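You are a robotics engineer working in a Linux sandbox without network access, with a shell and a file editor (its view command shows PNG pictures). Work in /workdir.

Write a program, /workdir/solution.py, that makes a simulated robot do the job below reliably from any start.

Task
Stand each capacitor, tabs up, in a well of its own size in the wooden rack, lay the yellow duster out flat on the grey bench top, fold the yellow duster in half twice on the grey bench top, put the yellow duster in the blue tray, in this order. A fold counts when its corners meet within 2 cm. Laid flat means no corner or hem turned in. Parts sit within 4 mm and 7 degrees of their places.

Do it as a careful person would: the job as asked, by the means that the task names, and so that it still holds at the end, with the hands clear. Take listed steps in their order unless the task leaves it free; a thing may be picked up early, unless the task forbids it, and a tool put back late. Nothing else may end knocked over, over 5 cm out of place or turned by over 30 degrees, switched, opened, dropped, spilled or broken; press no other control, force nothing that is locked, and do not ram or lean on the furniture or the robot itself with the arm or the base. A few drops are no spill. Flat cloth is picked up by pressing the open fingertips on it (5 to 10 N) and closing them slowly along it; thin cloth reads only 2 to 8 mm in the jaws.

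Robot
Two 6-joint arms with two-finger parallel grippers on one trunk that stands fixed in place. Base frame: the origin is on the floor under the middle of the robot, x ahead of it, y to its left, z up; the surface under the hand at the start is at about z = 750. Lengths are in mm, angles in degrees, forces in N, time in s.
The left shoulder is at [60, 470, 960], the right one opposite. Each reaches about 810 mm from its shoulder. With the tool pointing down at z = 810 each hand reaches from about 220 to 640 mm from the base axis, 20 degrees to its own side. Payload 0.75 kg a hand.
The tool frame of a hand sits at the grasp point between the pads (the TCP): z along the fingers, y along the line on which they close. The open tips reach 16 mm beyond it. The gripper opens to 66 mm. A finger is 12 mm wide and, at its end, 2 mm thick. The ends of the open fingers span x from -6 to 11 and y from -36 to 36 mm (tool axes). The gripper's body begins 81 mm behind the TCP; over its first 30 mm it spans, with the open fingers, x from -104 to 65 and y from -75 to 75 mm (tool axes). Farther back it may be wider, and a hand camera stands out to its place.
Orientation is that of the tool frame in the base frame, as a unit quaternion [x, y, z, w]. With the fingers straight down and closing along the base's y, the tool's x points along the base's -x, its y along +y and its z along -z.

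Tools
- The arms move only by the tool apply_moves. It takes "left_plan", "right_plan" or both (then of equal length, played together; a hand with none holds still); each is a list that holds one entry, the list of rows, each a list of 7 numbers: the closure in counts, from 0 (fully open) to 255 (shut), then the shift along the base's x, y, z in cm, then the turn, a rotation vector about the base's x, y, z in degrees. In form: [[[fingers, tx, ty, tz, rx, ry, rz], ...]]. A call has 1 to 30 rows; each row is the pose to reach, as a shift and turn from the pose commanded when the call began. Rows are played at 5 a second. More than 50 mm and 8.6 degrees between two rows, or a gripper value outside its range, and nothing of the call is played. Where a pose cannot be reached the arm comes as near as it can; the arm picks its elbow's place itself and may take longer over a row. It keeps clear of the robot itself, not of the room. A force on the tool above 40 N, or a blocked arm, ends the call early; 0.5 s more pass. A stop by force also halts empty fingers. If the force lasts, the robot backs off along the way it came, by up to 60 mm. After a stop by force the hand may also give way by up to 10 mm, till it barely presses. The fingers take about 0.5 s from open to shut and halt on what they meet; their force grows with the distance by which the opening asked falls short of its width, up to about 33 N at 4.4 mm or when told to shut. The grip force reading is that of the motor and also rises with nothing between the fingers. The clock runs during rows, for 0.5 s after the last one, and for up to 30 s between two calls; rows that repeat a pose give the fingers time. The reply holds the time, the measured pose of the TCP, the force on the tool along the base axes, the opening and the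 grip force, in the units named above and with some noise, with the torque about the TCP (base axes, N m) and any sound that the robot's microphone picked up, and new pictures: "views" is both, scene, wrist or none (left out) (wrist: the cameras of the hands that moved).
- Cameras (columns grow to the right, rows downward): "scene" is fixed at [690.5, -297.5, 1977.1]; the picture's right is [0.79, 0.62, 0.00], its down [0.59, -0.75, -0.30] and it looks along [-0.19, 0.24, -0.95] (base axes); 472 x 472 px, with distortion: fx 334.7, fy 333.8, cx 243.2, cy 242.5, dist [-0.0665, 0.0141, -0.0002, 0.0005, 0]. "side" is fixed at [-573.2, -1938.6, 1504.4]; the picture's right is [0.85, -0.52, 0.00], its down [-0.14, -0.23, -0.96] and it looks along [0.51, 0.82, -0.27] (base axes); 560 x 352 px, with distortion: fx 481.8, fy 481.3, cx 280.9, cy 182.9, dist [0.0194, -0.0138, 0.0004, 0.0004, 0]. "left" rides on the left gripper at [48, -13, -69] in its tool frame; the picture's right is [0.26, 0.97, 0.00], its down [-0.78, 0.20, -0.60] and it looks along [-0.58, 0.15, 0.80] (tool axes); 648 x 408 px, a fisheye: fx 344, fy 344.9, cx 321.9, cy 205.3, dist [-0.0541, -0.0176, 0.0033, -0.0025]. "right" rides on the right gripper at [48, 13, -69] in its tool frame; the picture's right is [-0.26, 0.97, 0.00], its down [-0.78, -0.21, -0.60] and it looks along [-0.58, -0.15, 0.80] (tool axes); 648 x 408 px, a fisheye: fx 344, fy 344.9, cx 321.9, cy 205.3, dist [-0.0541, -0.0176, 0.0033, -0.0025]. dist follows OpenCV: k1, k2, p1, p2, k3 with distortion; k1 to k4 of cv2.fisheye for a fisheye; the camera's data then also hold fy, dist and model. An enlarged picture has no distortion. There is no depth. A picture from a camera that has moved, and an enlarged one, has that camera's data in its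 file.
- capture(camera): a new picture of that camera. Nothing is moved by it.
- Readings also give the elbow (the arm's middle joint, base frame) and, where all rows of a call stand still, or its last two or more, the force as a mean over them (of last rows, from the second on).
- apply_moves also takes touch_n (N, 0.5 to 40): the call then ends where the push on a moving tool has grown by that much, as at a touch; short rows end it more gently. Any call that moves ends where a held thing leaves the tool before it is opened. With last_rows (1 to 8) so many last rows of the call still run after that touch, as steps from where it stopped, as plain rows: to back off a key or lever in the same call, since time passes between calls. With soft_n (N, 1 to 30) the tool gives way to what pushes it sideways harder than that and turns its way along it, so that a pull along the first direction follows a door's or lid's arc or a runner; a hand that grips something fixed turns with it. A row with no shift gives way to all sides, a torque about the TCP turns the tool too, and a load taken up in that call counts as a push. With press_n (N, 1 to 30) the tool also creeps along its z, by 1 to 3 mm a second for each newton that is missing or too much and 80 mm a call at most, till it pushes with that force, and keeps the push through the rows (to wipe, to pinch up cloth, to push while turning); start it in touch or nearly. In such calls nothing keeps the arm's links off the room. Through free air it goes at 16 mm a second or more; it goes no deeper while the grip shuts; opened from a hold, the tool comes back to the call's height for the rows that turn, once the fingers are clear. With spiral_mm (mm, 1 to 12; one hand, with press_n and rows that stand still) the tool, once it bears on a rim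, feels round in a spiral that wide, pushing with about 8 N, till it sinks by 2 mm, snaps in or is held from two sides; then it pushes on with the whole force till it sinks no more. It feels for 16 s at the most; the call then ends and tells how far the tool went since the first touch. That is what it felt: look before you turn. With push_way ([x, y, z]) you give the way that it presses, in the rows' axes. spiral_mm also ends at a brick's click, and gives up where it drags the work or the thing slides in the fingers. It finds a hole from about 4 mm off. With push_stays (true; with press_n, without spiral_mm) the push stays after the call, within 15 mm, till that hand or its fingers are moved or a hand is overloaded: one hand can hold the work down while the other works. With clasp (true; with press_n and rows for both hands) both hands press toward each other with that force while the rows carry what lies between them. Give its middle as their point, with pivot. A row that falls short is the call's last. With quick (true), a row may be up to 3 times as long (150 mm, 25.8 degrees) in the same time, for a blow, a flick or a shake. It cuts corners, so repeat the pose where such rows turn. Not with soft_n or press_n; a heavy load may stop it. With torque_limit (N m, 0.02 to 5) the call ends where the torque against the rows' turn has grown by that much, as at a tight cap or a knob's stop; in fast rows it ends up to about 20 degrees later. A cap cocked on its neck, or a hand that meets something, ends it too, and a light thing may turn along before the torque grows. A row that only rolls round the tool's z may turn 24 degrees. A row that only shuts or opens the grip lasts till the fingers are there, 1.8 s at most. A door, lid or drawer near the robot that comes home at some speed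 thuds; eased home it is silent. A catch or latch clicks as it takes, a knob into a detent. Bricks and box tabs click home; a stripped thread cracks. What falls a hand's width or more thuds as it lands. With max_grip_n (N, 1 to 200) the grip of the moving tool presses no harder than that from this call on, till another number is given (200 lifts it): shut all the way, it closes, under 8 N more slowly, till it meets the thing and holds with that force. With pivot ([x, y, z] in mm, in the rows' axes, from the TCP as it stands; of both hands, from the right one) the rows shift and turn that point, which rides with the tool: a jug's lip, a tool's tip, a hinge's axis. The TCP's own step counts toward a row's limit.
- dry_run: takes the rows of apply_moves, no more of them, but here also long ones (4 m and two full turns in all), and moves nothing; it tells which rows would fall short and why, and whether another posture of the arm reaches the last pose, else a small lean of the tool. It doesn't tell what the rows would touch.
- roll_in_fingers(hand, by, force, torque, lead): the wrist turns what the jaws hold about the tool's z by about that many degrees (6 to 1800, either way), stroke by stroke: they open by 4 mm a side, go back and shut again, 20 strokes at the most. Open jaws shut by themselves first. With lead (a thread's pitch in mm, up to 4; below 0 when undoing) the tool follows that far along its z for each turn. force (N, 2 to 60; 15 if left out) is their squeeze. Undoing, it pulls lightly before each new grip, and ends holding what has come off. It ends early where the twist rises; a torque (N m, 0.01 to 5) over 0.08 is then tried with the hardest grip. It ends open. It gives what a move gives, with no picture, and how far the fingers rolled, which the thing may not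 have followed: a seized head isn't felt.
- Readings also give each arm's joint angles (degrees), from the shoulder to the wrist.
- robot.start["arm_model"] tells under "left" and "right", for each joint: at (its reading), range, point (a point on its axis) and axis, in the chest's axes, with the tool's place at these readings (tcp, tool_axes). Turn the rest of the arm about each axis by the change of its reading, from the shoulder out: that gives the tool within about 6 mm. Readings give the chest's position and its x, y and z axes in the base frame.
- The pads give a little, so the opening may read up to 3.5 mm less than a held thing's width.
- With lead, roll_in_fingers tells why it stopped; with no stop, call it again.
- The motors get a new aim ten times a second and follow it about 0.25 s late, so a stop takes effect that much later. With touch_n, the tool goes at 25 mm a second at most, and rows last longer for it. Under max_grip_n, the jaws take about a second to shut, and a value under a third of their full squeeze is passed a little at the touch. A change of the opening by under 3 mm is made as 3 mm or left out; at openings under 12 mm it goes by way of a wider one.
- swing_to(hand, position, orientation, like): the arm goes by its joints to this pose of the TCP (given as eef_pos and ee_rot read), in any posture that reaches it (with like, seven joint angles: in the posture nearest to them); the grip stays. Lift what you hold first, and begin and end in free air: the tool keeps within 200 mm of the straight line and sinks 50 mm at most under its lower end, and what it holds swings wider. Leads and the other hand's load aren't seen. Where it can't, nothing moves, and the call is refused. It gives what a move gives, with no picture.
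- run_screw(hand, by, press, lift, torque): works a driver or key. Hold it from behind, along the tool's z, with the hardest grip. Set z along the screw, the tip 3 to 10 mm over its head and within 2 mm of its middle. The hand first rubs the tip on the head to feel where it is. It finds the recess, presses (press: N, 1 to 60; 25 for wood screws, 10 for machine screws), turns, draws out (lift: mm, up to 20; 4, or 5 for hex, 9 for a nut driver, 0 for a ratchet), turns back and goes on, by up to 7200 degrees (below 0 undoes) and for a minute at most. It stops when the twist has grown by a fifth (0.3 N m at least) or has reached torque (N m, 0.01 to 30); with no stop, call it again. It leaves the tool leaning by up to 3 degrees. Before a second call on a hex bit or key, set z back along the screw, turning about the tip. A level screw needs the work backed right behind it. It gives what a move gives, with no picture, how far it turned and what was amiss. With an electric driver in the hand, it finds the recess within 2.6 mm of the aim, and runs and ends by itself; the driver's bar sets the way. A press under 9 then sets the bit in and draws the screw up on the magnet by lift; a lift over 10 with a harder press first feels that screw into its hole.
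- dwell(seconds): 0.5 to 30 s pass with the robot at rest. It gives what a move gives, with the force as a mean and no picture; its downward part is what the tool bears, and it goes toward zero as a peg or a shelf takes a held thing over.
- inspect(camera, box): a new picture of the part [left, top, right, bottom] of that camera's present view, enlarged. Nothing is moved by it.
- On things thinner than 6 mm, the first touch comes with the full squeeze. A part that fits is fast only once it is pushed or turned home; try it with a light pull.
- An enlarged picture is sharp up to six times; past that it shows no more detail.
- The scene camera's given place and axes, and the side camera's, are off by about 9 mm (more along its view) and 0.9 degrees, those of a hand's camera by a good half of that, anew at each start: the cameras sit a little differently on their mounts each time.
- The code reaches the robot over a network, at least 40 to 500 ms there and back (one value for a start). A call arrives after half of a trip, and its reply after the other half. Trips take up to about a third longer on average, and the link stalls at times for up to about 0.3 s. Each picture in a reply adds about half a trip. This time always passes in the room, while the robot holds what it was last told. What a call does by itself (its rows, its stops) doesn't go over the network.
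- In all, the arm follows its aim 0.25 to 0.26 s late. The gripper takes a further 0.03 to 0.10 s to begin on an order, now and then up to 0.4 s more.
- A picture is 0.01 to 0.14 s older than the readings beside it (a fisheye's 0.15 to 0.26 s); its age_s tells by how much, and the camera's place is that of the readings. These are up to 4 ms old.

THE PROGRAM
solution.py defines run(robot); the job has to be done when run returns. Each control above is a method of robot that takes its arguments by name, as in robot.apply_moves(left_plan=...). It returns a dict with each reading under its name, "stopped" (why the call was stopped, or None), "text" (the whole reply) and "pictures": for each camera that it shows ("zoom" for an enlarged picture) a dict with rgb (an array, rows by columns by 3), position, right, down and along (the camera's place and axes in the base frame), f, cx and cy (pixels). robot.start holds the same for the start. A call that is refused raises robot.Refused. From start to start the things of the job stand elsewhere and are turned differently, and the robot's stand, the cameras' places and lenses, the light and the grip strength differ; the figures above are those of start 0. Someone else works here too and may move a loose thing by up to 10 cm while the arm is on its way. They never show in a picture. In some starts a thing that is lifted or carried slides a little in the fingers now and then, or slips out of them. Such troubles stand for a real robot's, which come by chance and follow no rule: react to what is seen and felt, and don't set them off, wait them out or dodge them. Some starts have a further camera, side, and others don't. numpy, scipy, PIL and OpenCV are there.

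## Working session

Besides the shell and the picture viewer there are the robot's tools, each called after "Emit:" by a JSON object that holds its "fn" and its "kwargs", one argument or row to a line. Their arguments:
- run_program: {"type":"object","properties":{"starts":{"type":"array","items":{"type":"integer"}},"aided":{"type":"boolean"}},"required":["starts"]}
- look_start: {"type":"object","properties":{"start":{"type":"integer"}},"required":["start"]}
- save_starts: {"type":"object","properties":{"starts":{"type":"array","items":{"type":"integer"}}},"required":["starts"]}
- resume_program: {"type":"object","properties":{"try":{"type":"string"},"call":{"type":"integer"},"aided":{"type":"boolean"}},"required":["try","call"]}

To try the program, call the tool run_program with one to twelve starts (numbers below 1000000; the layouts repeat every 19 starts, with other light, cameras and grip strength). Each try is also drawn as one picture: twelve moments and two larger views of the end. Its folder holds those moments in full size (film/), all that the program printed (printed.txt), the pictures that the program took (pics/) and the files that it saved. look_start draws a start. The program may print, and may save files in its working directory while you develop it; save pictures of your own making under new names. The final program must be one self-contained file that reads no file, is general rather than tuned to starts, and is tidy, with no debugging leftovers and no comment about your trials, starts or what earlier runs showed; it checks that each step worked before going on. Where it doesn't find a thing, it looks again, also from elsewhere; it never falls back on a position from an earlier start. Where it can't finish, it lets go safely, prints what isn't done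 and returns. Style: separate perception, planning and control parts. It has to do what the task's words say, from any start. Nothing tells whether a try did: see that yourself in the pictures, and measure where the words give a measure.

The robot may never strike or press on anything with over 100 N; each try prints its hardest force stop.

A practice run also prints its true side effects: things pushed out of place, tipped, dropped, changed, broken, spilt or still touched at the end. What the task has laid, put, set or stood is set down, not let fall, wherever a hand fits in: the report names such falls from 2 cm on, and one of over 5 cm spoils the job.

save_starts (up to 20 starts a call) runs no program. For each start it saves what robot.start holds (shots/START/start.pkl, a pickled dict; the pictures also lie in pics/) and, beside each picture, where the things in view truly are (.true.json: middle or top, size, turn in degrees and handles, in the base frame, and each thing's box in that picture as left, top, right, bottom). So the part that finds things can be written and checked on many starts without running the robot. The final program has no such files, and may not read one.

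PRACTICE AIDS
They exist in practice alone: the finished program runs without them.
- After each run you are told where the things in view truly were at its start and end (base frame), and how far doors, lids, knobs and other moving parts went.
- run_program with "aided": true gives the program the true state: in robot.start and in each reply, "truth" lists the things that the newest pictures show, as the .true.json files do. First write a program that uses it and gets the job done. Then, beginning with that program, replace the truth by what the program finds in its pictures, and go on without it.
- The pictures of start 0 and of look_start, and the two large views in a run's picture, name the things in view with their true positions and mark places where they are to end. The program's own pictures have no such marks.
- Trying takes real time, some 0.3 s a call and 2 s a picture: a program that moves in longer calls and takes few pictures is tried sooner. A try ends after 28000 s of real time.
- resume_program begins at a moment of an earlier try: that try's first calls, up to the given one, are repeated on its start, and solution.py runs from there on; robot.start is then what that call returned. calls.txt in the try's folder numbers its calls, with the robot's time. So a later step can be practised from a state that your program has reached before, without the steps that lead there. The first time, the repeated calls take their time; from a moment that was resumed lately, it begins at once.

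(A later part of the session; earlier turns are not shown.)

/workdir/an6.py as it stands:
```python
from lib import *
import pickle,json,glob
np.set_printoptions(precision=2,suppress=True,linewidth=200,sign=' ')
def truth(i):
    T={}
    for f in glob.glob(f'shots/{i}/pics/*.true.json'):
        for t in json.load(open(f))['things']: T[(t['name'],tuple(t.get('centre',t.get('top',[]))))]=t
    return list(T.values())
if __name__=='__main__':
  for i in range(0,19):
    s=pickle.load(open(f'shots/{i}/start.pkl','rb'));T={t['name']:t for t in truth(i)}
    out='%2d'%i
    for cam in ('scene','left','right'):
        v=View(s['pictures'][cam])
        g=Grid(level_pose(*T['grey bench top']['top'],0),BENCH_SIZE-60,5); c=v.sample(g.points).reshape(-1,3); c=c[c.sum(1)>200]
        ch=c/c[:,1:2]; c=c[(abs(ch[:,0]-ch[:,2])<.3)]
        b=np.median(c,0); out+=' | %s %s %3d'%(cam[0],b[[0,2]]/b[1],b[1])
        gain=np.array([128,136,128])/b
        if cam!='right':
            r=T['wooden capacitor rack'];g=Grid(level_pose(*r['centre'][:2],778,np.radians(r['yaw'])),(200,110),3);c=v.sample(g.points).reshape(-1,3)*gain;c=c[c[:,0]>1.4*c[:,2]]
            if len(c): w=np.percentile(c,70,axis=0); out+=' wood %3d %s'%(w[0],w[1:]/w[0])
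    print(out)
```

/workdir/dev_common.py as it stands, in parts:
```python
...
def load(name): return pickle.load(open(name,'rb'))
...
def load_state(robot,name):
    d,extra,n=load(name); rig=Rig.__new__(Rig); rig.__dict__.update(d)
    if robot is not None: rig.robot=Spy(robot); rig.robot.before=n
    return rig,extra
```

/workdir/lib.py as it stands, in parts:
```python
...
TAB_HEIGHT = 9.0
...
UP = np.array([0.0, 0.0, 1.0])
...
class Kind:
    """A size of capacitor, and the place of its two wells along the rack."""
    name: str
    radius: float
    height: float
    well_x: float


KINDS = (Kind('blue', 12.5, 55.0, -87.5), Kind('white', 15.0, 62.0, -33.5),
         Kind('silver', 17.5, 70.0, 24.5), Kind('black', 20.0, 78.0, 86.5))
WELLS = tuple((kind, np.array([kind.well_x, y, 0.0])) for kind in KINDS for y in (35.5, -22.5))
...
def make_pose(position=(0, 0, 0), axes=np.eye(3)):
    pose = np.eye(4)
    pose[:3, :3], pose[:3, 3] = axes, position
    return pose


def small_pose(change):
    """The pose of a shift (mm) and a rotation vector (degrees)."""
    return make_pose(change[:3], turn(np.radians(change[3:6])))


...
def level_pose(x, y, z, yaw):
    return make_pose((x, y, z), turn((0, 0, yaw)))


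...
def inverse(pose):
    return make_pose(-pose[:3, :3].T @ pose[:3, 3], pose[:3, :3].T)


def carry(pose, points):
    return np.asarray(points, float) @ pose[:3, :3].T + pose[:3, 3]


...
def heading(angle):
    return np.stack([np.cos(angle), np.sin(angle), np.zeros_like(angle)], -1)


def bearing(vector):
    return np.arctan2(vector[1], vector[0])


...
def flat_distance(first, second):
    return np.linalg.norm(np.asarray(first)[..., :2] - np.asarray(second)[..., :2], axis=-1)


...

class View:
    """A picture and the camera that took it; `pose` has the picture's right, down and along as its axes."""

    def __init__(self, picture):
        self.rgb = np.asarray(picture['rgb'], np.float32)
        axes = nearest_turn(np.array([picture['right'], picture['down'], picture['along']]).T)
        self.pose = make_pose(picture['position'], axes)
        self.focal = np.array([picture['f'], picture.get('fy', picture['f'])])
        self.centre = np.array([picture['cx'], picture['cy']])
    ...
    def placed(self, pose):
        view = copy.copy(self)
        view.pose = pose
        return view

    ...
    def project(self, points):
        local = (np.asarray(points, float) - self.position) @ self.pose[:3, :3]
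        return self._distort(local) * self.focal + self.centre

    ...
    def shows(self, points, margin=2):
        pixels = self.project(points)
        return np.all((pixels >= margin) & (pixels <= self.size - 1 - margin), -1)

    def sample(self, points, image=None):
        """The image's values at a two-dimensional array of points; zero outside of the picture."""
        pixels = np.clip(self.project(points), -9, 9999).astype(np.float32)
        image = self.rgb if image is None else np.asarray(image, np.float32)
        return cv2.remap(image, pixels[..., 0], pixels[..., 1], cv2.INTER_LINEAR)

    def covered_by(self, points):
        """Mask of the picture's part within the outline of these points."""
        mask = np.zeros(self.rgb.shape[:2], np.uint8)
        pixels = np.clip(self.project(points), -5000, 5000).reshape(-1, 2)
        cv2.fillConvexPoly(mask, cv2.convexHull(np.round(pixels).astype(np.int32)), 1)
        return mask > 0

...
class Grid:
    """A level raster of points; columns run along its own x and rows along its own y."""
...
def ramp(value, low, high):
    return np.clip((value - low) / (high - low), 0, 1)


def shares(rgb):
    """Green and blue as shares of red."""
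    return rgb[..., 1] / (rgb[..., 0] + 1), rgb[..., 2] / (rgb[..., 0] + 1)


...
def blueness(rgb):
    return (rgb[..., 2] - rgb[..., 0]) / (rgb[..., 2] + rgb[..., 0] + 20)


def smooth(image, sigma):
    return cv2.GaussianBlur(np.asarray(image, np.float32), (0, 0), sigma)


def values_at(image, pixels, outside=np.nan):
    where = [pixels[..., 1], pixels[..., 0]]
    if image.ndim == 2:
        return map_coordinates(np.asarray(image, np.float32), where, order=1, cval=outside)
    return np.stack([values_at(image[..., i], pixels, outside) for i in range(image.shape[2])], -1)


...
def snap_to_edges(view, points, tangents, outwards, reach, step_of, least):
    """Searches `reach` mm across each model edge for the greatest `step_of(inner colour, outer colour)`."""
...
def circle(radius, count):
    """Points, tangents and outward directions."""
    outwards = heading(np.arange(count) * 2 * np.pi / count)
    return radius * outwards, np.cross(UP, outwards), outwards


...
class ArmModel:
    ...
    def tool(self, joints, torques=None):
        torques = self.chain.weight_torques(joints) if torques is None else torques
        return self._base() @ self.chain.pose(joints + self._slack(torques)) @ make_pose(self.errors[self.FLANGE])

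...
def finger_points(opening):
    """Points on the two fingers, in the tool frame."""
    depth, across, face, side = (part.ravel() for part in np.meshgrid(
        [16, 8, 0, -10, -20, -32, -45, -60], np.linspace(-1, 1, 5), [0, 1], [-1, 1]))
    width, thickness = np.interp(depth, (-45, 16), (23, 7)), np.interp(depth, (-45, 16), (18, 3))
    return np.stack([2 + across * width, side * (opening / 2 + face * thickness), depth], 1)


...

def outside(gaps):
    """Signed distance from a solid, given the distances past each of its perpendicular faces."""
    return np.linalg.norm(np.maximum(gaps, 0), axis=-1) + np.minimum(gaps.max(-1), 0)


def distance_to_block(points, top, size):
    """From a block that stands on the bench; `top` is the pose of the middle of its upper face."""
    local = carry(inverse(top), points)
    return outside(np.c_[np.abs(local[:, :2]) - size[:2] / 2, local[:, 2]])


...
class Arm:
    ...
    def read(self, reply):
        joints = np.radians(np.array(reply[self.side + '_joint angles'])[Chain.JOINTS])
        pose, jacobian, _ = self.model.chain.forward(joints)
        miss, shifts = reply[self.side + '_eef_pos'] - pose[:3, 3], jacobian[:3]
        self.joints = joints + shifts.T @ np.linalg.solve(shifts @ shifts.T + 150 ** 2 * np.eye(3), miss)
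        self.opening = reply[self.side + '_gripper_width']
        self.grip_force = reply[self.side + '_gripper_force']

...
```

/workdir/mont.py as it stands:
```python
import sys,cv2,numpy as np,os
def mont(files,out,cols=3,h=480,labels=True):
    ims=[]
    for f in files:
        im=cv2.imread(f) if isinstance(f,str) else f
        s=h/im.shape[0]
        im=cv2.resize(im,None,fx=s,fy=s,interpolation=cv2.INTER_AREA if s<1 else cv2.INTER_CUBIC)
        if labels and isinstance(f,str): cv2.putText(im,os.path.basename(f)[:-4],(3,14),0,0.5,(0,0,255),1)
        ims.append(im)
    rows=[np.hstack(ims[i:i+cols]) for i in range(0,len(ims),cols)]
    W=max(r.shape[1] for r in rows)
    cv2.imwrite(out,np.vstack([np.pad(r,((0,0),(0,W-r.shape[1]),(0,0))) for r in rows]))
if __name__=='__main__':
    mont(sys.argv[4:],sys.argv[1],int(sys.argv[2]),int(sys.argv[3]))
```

View /workdir/v/a.png

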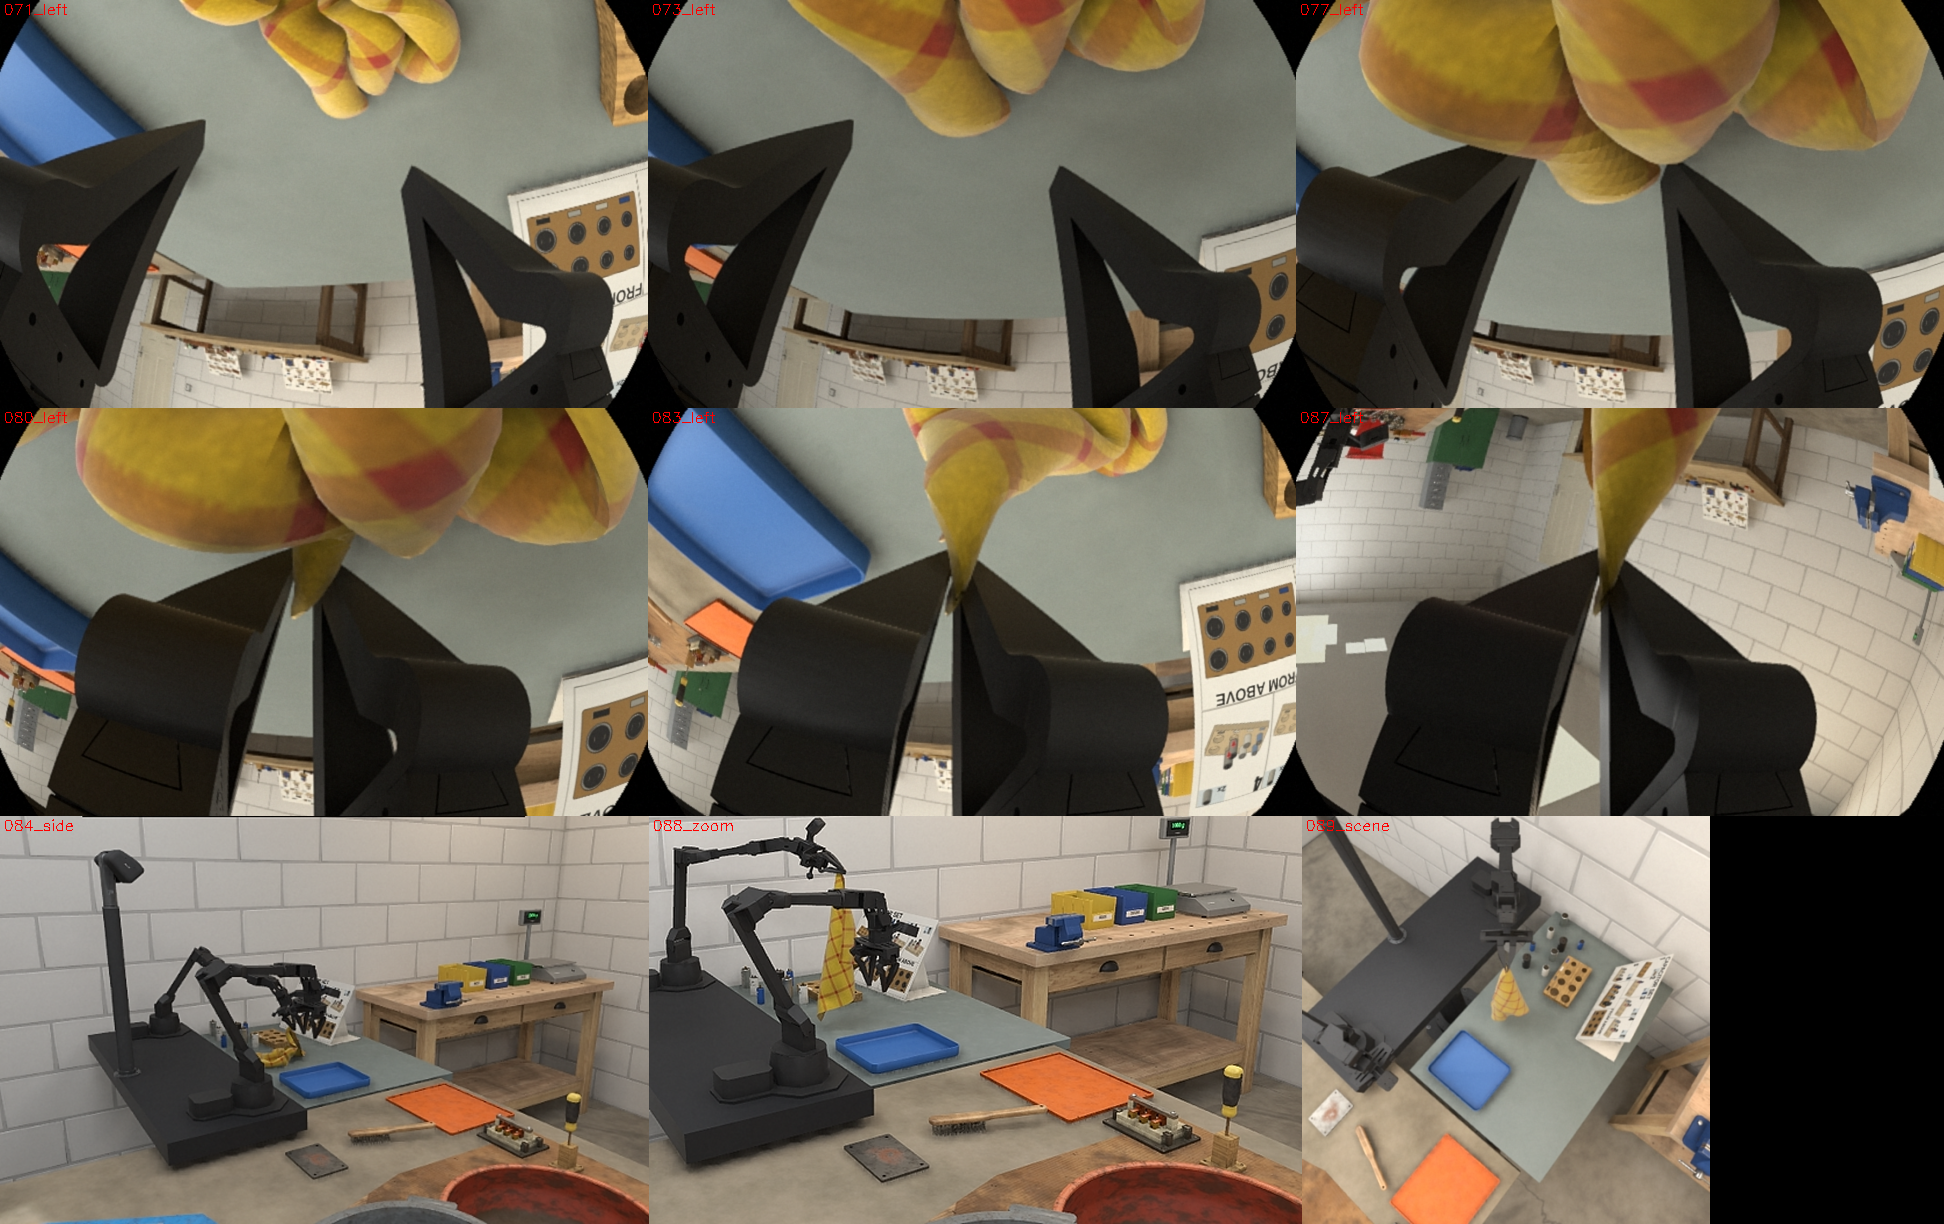

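View /workdir/v/b.png

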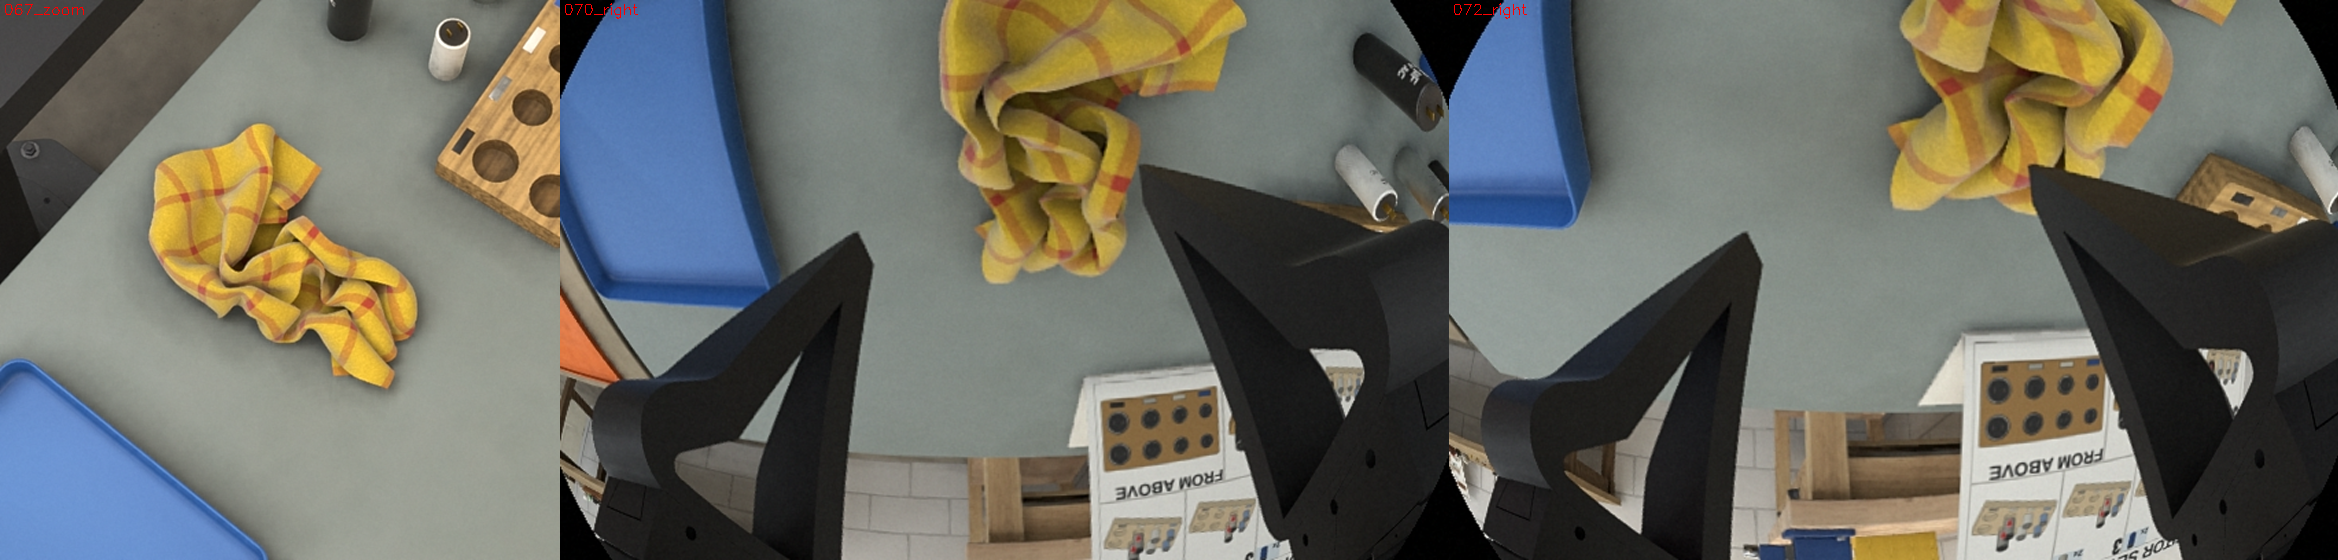

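```bash
cd /workdir
ls runs/005_start0/pics/*.png; python3 mont.py v/a.png 2 640 runs/005_start0/pics/*left.png runs/005_start0/pics/0{1,2}[0-9]_zoom.png
```

```text
runs/005_start0/pics/000_left.png
runs/005_start0/pics/000_right.png
runs/005_start0/pics/000_scene.png
runs/005_start0/pics/000_side.png
runs/005_start0/pics/002_zoom.png
runs/005_start0/pics/004_zoom.png
runs/005_start0/pics/007_zoom.png
runs/005_start0/pics/011_left.png
runs/005_start0/pics/012_zoom.png
runs/005_start0/pics/015_left.png
runs/005_start0/pics/016_zoom.png[ WARN:0@0.069] global loadsave.cpp:275 findDecoder imread_('runs/005_start0/pics/02[0-9]_zoom.png'): can't open/read file: check file path/integrity
Traceback (most recent call last):
  File "/workdir/mont.py", line 14, in <module>
    mont(sys.argv[4:],sys.argv[1],int(sys.argv[2]),int(sys.argv[3]))
    ~~~~^^^^^^^^^^^^^^^^^^^^^^^^^^^^^^^^^^^^^^^^^^^^^^^^^^^^^^^^^^^^
  File "/workdir/mont.py", line 6, in mont
    s=h/im.shape[0]
        ^^^^^^^^
AttributeError: 'NoneType' object has no attribute 'shape'
```

View /workdir/v/a.png

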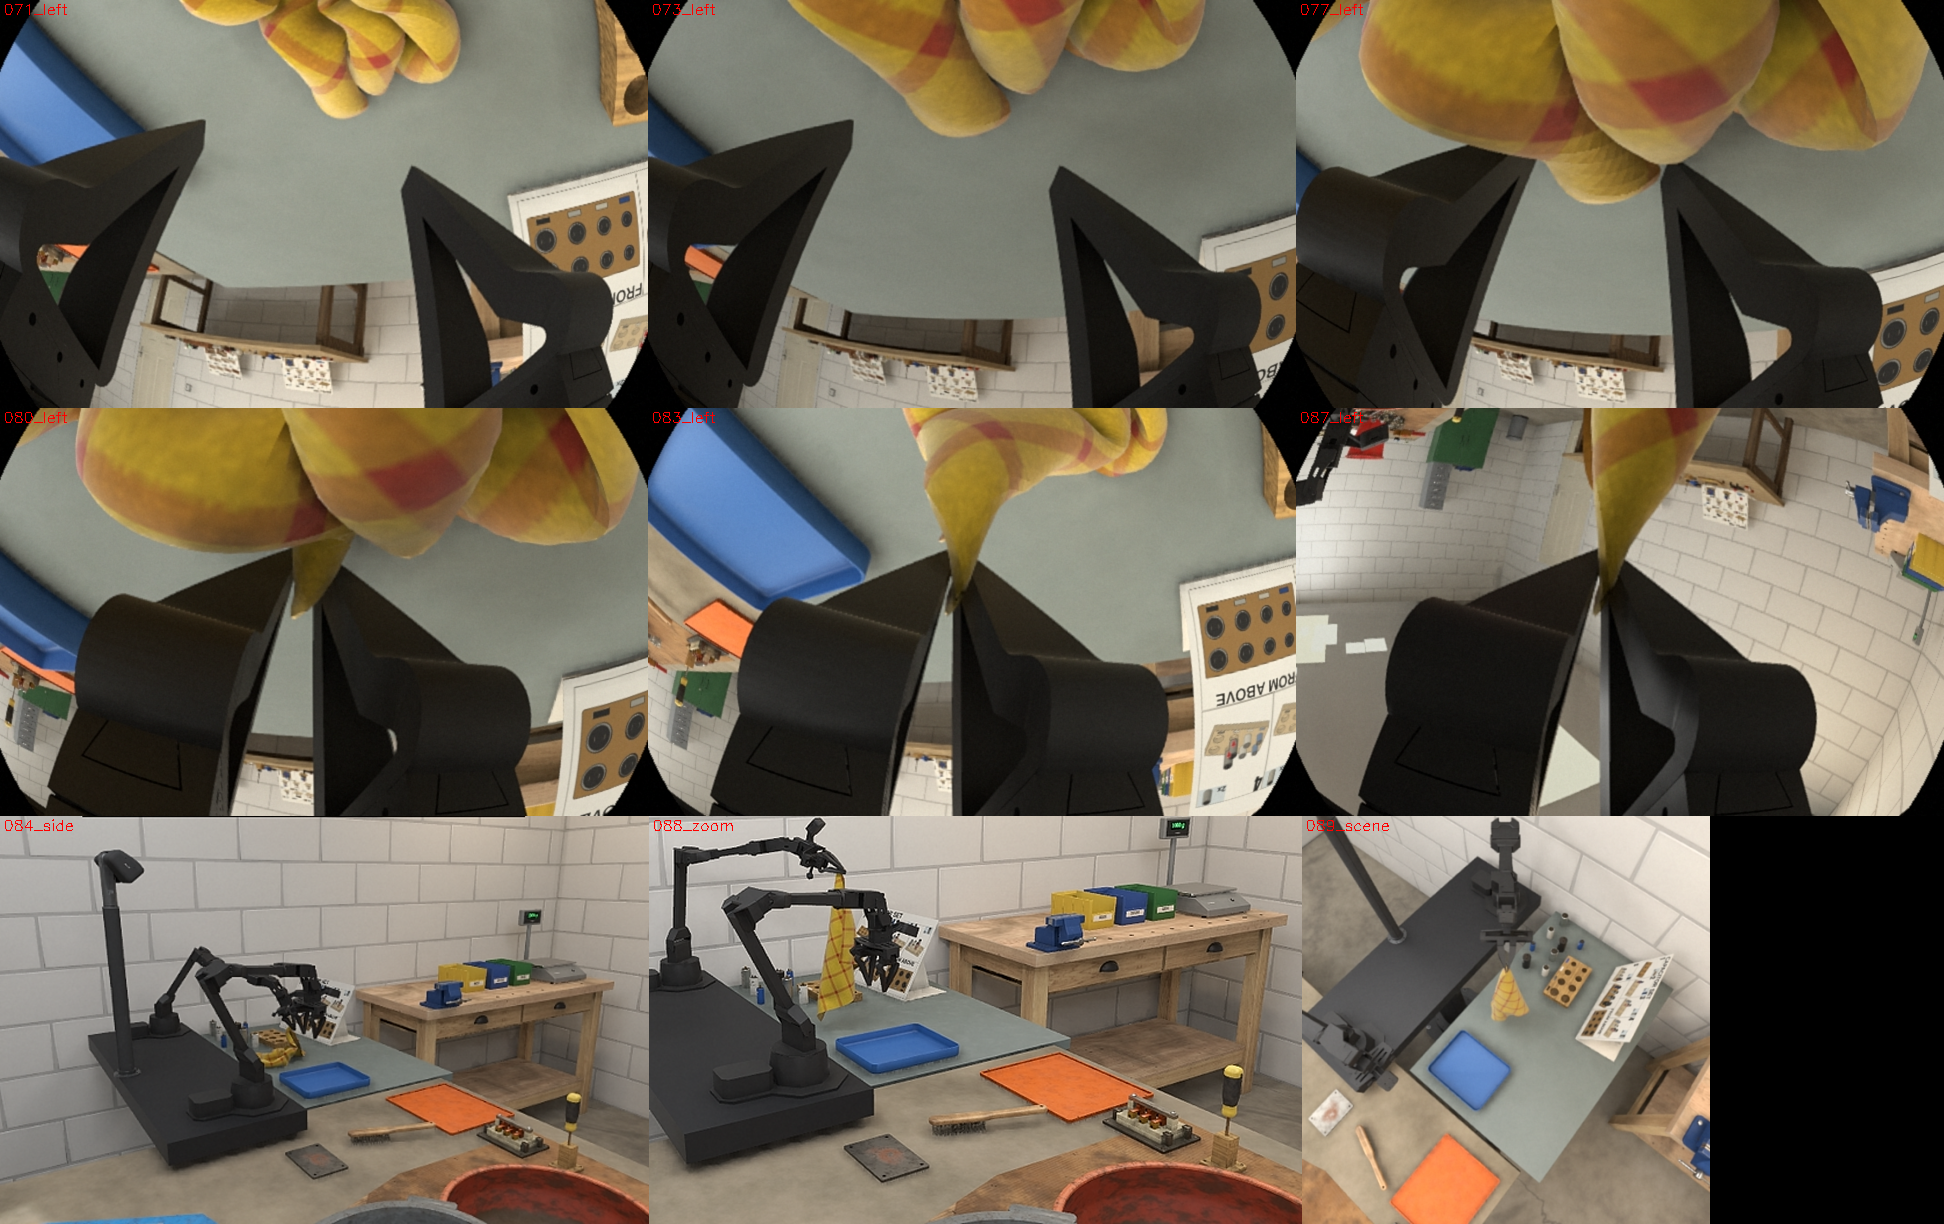

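```bash
cd /workdir; python3 mont.py v/a.png 2 500 runs/005_start0/pics/011_left.png runs/005_start0/pics/012_zoom.png runs/005_start0/pics/015_left.png runs/005_start0/pics/016_zoom.png
```

```text
(no output)
```

View /workdir/v/a.png

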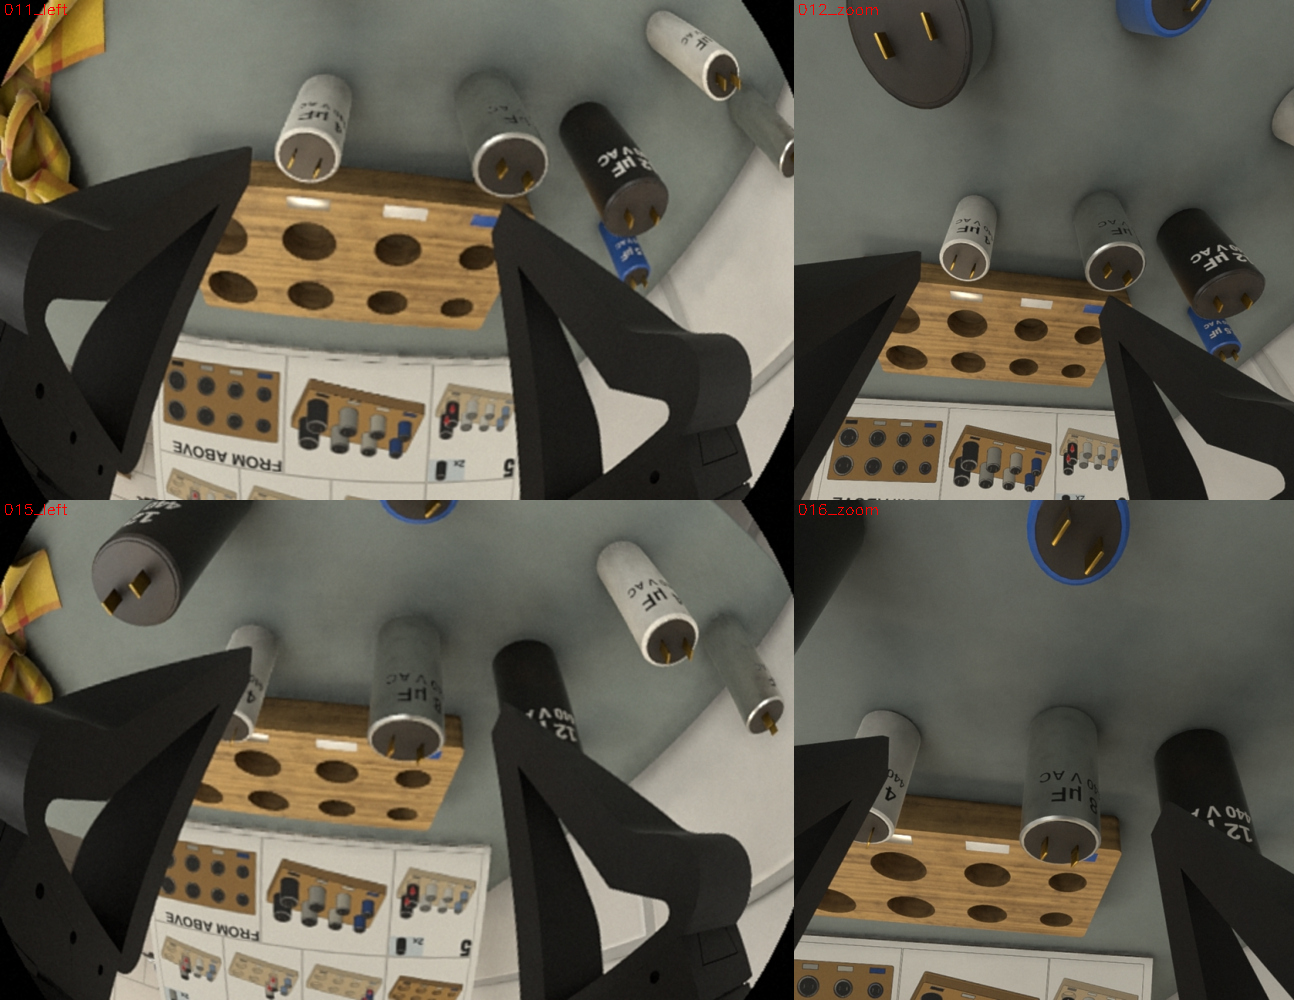

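```bash
cd /workdir; cat > src/d_capacitors.py <<'EOF'


# ======================================================================================================
# Perception: the capacitors
# ======================================================================================================

@dataclass(eq=False)
class Capacitor:
    """`pose` has its origin in the middle of the foot and its z toward the tabs."""
    kind: Kind
    pose: np.ndarray
    well: int = None

    @property
    def foot(self):
        return self.pose[:3, 3]

    @property
    def lid(self):
        return carry(self.pose, self.kind.height * UP)

    @property
    def upright(self):
        return self.pose[2, 2] > 0.95

    def hull(self, grow=0.0):
        rim = circle(self.kind.radius + grow, 16)[0]
        tabs = rim / 2 + (self.kind.height + TAB_HEIGHT + grow) * UP
        return carry(self.pose, np.vstack([rim - grow * UP, rim + (self.kind.height + grow) * UP, tabs]))

    def distances(self, points):
        local, half = carry(inverse(self.pose), points), (self.kind.height + TAB_HEIGHT) / 2
        return outside(np.c_[np.hypot(local[:, 0], local[:, 1]) - self.kind.radius, np.abs(local[:, 2] - half) - half])


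def capacitor_colours(view):
    """How much each pixel looks like a lid, and like each kind's sleeve."""
    rgb = smooth(view.rgb, 0.9)
    green, blue = shares(rgb)
    level, plain = rgb.mean(-1), ramp(blue, 0.56, 0.64)
    colours = {'lid': ramp(-green, -0.95, -0.91) * plain * ramp(-blue, -1.02, -0.95) * ramp(level, 30, 42) * ramp(-level, -135, -115),
               'blue': ramp(blueness(rgb), 0.06, 0.2),
               'white': ramp(level, 125, 160) * ramp(blue, 0.7, 0.8) * ramp(-green, -0.99, -0.965),
               'black': ramp(-level, -62, -45) * plain}
    colours['silver'] = ramp(level, 55, 75) * ramp(blue, 0.7, 0.8) * (1 - colours['blue']) * (1 - colours['lid'])
    return colours


def standing_scores(view, colours, kind, grid, hidden):
    """How well a capacitor with its foot at each point of the grid fits the picture, and where that can be told."""
    def mean_over(image, height, inner, outer):
        offsets = np.linalg.norm(Grid(np.eye(4), (2 * outer, 2 * outer), grid.step).local, axis=-1)
        weights = (ramp(offsets - inner, -grid.step / 2, grid.step / 2) if inner else 1.0) * ramp(outer - offsets, -grid.step / 2, grid.step / 2)
        return cv2.filter2D(view.sample(grid.points + height * UP, image), -1, weights / weights.sum())

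    lid, sleeve, radius = colours['lid'], colours[kind.name], kind.radius
    score = mean_over(lid, kind.height, 0, kind.lid - 0.5) - mean_over(lid, kind.height, kind.lid + 1, radius + 3)
    body = np.maximum(lid, sleeve) - (colours['white'] if kind.name == 'silver' else 0)
    fits = np.mean([mean_over(body, share * kind.height, 0, radius - 2) for share in (0.15, 0.6)], 0)
    if kind.name != 'black':
        fits = (fits + mean_over(sleeve, kind.height, kind.lid + 0.5, radius - 0.3)) / 2
    return score * (0.3 + 0.7 * np.clip(fits, 0, 1)), mean_over(~hidden, kind.height, 0, radius) > 0.85


def find_standing(views, masks, area, size, kinds=KINDS, step=1.5):
    """Upright capacitors with their feet on the level of `area`, best first, each with its score."""
    grid, found = Grid(area, size, step), []
    colours = [capacitor_colours(view) for view in views]
    for kind in kinds:
        scores, seen = np.array([standing_scores(view, colour, kind, grid, mask)
                                 for view, colour, mask in zip(views, colours, masks)]).transpose(1, 0, 2, 3)
        score = ((scores * seen).sum(0) / np.maximum(seen.sum(0), min(len(views), 2))).astype(np.float32)
        peaks = np.argwhere((score == cv2.dilate(score, np.ones((9, 9)))) & (score > 0.2))
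        found += [(score[row, column], Capacitor(kind, make_pose(grid.points[row, column]))) for row, column in peaks]
    kept = []
    for score, each in sorted(found, key=lambda pair: -pair[0]):
        if all(flat_distance(each.foot, other.foot) > each.kind.radius + other.kind.radius - 2 for _, other in kept):
            kept.append((score, each))
    return kept


def capacitor_edges(capacitor, eye):
    """Points, tangents and outward directions of the lid's edge and of the body's outline, in the capacitor's frame."""
    kind, eye = capacitor.kind, carry(inverse(capacitor.pose), eye)
    points, tangents, outwards = circle(kind.lid, 48)
    lid = (points + kind.height * UP, tangents, outwards)
    spread = np.arccos(min(1.0, kind.radius / np.hypot(*eye[:2])))
    outwards = heading(bearing(eye) + spread * np.r_[np.linspace(-0.9, 0.9, 20), [-1.0] * 14, [1.0] * 14])
    heights = np.r_[[0.3] * 20, np.tile(np.linspace(3, kind.height - 8, 14), 2)]
    tangents = np.vstack([np.cross(UP, outwards[:20]), np.tile(UP, (28, 1))])
    return lid, (kind.radius * outwards + np.outer(heights, UP), tangents, outwards)


def fit_capacitor(view, capacitor, spreads, hidden, reaches=(2.5, 1.5, 1.0)):
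    """The capacitor's pose from its edges, or None; `spreads` tells how far each part of its pose may be off."""
    def contrast(inner, outer):
        return np.linalg.norm(outer - inner, axis=-1)

    def brighter(inner, outer):
        return outer[..., 2] - inner[..., 2]

    guess, change, spreads = capacitor.pose, np.zeros(6), np.asarray(spreads, float)
    for reach in reaches:
        pose = guess @ small_pose(change * spreads)
        models = capacitor_edges(Capacitor(capacitor.kind, pose), view.position)
        steps = (contrast if capacitor.kind.name == 'black' else brighter, contrast)
        edges = [snap_to_edges(view, carry(pose, points), tangents @ pose[:3, :3].T, outwards @ pose[:3, :3].T, reach, step, 12)
                 for (points, tangents, outwards), step in zip(models, steps)]
        for each in edges:
            each.found &= values_at(hidden, each.pixels, 1) < 0.1
        if edges[0].found.sum() < 14:
            return None
        scale = view.focal[0] / np.linalg.norm(capacitor.lid - view.position)

        def misses(x):
            return np.concatenate([each.misses(view, carry(guess @ small_pose(x * spreads), model[0])) / (0.3 + 0.1 * scale)
                                   for each, model in zip(edges, models)] + [2 * x])

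        fit = least_squares(misses, change, loss='cauchy', f_scale=1.5 * reach)
        change = fit.x
    if np.sum(np.abs(fit.fun[:edges[0].found.sum()]) < 2.0) < 14:
        return None
    return guess @ small_pose(change * spreads)
EOF
python3 - <<'EOF'
s=open('/workdir/src/a_head.py').read()
s=s.replace("""    height: float
    well_x""","""    height: float
    lid: float                               # radius of the dark disc that bears the tabs
    well_x""").replace("55.0, -87.5","55.0, 10.3, -87.5").replace("62.0, -33.5","62.0, 12.8, -33.5").replace("70.0, 24.5","70.0, 15.3, 24.5").replace("78.0, 86.5","78.0, 19.6, 86.5")
open('/workdir/src/a_head.py','w').write(s)
s=open('/workdir/src/g_planning.py').read()
a=s.index('def outside(gaps)');b=s.index('def distance_to_block')
o=s[a:b];s=s[:a]+s[b:]
s+='''

def hidden_by_fingers(view, tool, opening):
    """Mask of what the hand's own fingers, and the lens's rim, hide in its camera's picture."""
    points = finger_points(opening)
    points = np.vstack([points + shift for shift in 1.5 * np.vstack([np.eye(3), -np.eye(3)])])
    fingers = [view.covered_by(carry(tool, points[(side * points[:, 1] > opening / 2 - 2) & (points[:, 2] > -50)])) for side in (-1, 1)]
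    pixels = np.stack(np.meshgrid(*map(np.arange, view.size)), -1)
    return fingers[0] | fingers[1] | (np.linalg.norm(pixels - view.centre, axis=-1) > (318 if view.model == 'fisheye' else np.inf))
'''
open('/workdir/src/g_planning.py','w').write(s)
s=open('/workdir/src/b_geometry.py').read()
s=s.replace("class View:",o+"class View:")
open('/workdir/src/b_geometry.py','w').write(s)
EOF
python3 build.py lib; cat > off.py <<'EOF'
from lib import *
exec(open('/workdir/dev_common.py').read())
from an6 import truth
from mont import mont
def bgr(v): return np.clip(getattr(v,'rgb',v),0,255).astype(np.uint8)[...,::-1].copy()
def dots(im,v,pts,c=(0,0,255),s=1):
    for p in v.project(pts).reshape(-1,2): cv2.circle(im,(int(round((p[0]+.5)*s*8-4)),int(round((p[1]+.5)*s*8-4))),6,c,-1,cv2.LINE_AA,3)
EOF
cat > an13.py <<'EOF'
from off import *
rig,E=load_state(None,'runs/008_start0/surveyed.pkl')
sets=[(0,E['views'],rig.left.model)]
for st in (0,12):
    M,V,sp,rp=pickle.load(open(f'cal_{st}.pkl','rb'));sets.append((st,[v.placed(M['left'].tool(q)@M['left'].seat) for v,q in V['left']][::3],M['left']))
for st,vs,m in sets:
    masks=[hidden_by_fingers(v,v.pose@inverse(m.seat),66) for v in vs]
    t=time.time();F=find_standing(vs,masks,level_pose(440,380,750,0),(480,560));print(time.time()-t)
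    caps=[t for t in truth(st) if 'capacitor' in t['name'] and 'rack' not in t['name']]
    for s,c in F[:11]:
        t=min(caps,key=lambda t:flat_distance(t['centre'],c.foot))
        fits=[fit_capacitor(v,c,(5,5,.3,.01,.01,.01),k) for v,k in zip(vs,masks) if v.shows(c.lid,20)]
        fits=np.array([f[:2,3]-t['centre'][:2] for f in fits if f is not None])
        print('%.2f'%s,c.kind.name,t['name'][:5],c.foot[:2]-t['centre'][:2],len(fits),fits.mean(0) if len(fits) else '',fits.std(0) if len(fits) else '')
vs=sets[0][1];m=sets[0][2];ims=[]
for v in vs[:3]+vs[8:]:
    C=capacitor_colours(v);im=bgr(v);im[hidden_by_fingers(v,v.pose@inverse(m.seat),66)]+=np.uint8([30,0,0]);ims+=[im,bgr(np.stack([C['lid'],C['white'],C['blue']+.5*C['black']],-1)*255)]
mont(ims,'v/a.png',4,320)
EOF
python3 an13.py
```

```text
2.946342945098877
0.71 black black [ 1.  3.] 3 [ 1.27  3.33] [ 0.16  0.19]
0.66 silver silve [ 0.  3.] 3 [-0.3   3.15] [ 0.03  0.73]
0.65 white white [ 0.5  3.5] 4 [-0.13  5.52] [ 0.74  3.31]
0.61 silver silve [ 0.   3.5] 7 [ 1.55  4.72] [ 1.28  1.51]
0.59 black black [-0.5  1.5] 5 [ 1.17  3.19] [ 0.59  2.28]
0.49 white white [ 2.   4.5] 5 [ 2.18  4.89] [ 0.6  2.4]
0.48 blue blue  [ 0.5  2.5] 3 [ 1.03  4.08] [ 0.36  2.22]
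0.36 blue blue  [ 0.5  7.5] 6 [ 0.92  7.05] [ 0.61  1.81]
0.29 black black [ -87.5 -121.5] 0  
0.26 silver blue  [-53.5  29.5] 0  
0.21 black black [-86. -21.] 0  
2.4301226139068604
0.70 white white [ 2.   4.5] 4 [ 2.27  4.61] [ 1.07  0.4 ]
0.68 silver silve [ 0.  3.] 3 [-0.33  3.82] [ 0.19  0.26]
0.67 white white [ 0.5  3.5] 3 [-0.24  5.88] [ 1.33  1.92]
0.67 black black [ 1.   4.5] 3 [ 0.75  5.06] [ 0.93  2.09]
0.63 black black [-0.5  4.5] 3 [ 0.92  2.89] [ 1.12  0.43]
0.57 silver silve [ 0.   3.5] 4 [ 1.36  4.61] [ 1.27  1.54]
0.50 blue blue  [ 0.5  2.5] 3 [ 0.12  4.1 ] [ 1.49  1.63]
0.31 blue blue  [ 0.5  6. ] 4 [-0.01  8.38] [ 0.53  1.75]
0.28 black blue  [-56.5  -3.5] 0  
2.4784622192382812
0.69 silver silve [ 2.5 -1.5] 4 [ 2.78  0.09] [ 0.87  1.31]
0.63 black black [ 1.   0.5] 2 [ 1.3  -0.43] [ 0.76  1.22]
0.61 silver silve [ 2.5  0. ] 3 [ 2.85  0.9 ] [ 0.28  1.04]
0.60 white white [ 3.  0.] 3 [ 2.02  1.12] [ 1.14  1.5 ]
0.58 white white [ 2.  -0.5] 2 [ 1.49 -0.59] [ 0.06  0.1 ]
0.58 black black [ 3.  -1.5] 3 [ 4.32  5.73] [ 0.93  2.58]
0.55 blue blue  [ 2.5 -0.5] 3 [ 3.57  0.71] [ 1.63  2.03]
0.23 silver white [257.  -21.5] 0  
0.23 silver silve [  5.5 -36. ] 0  
0.21 blue blue  [ 2.5  1.5] 4 [ 2.68  1.37] [ 0.36  0.77]
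```

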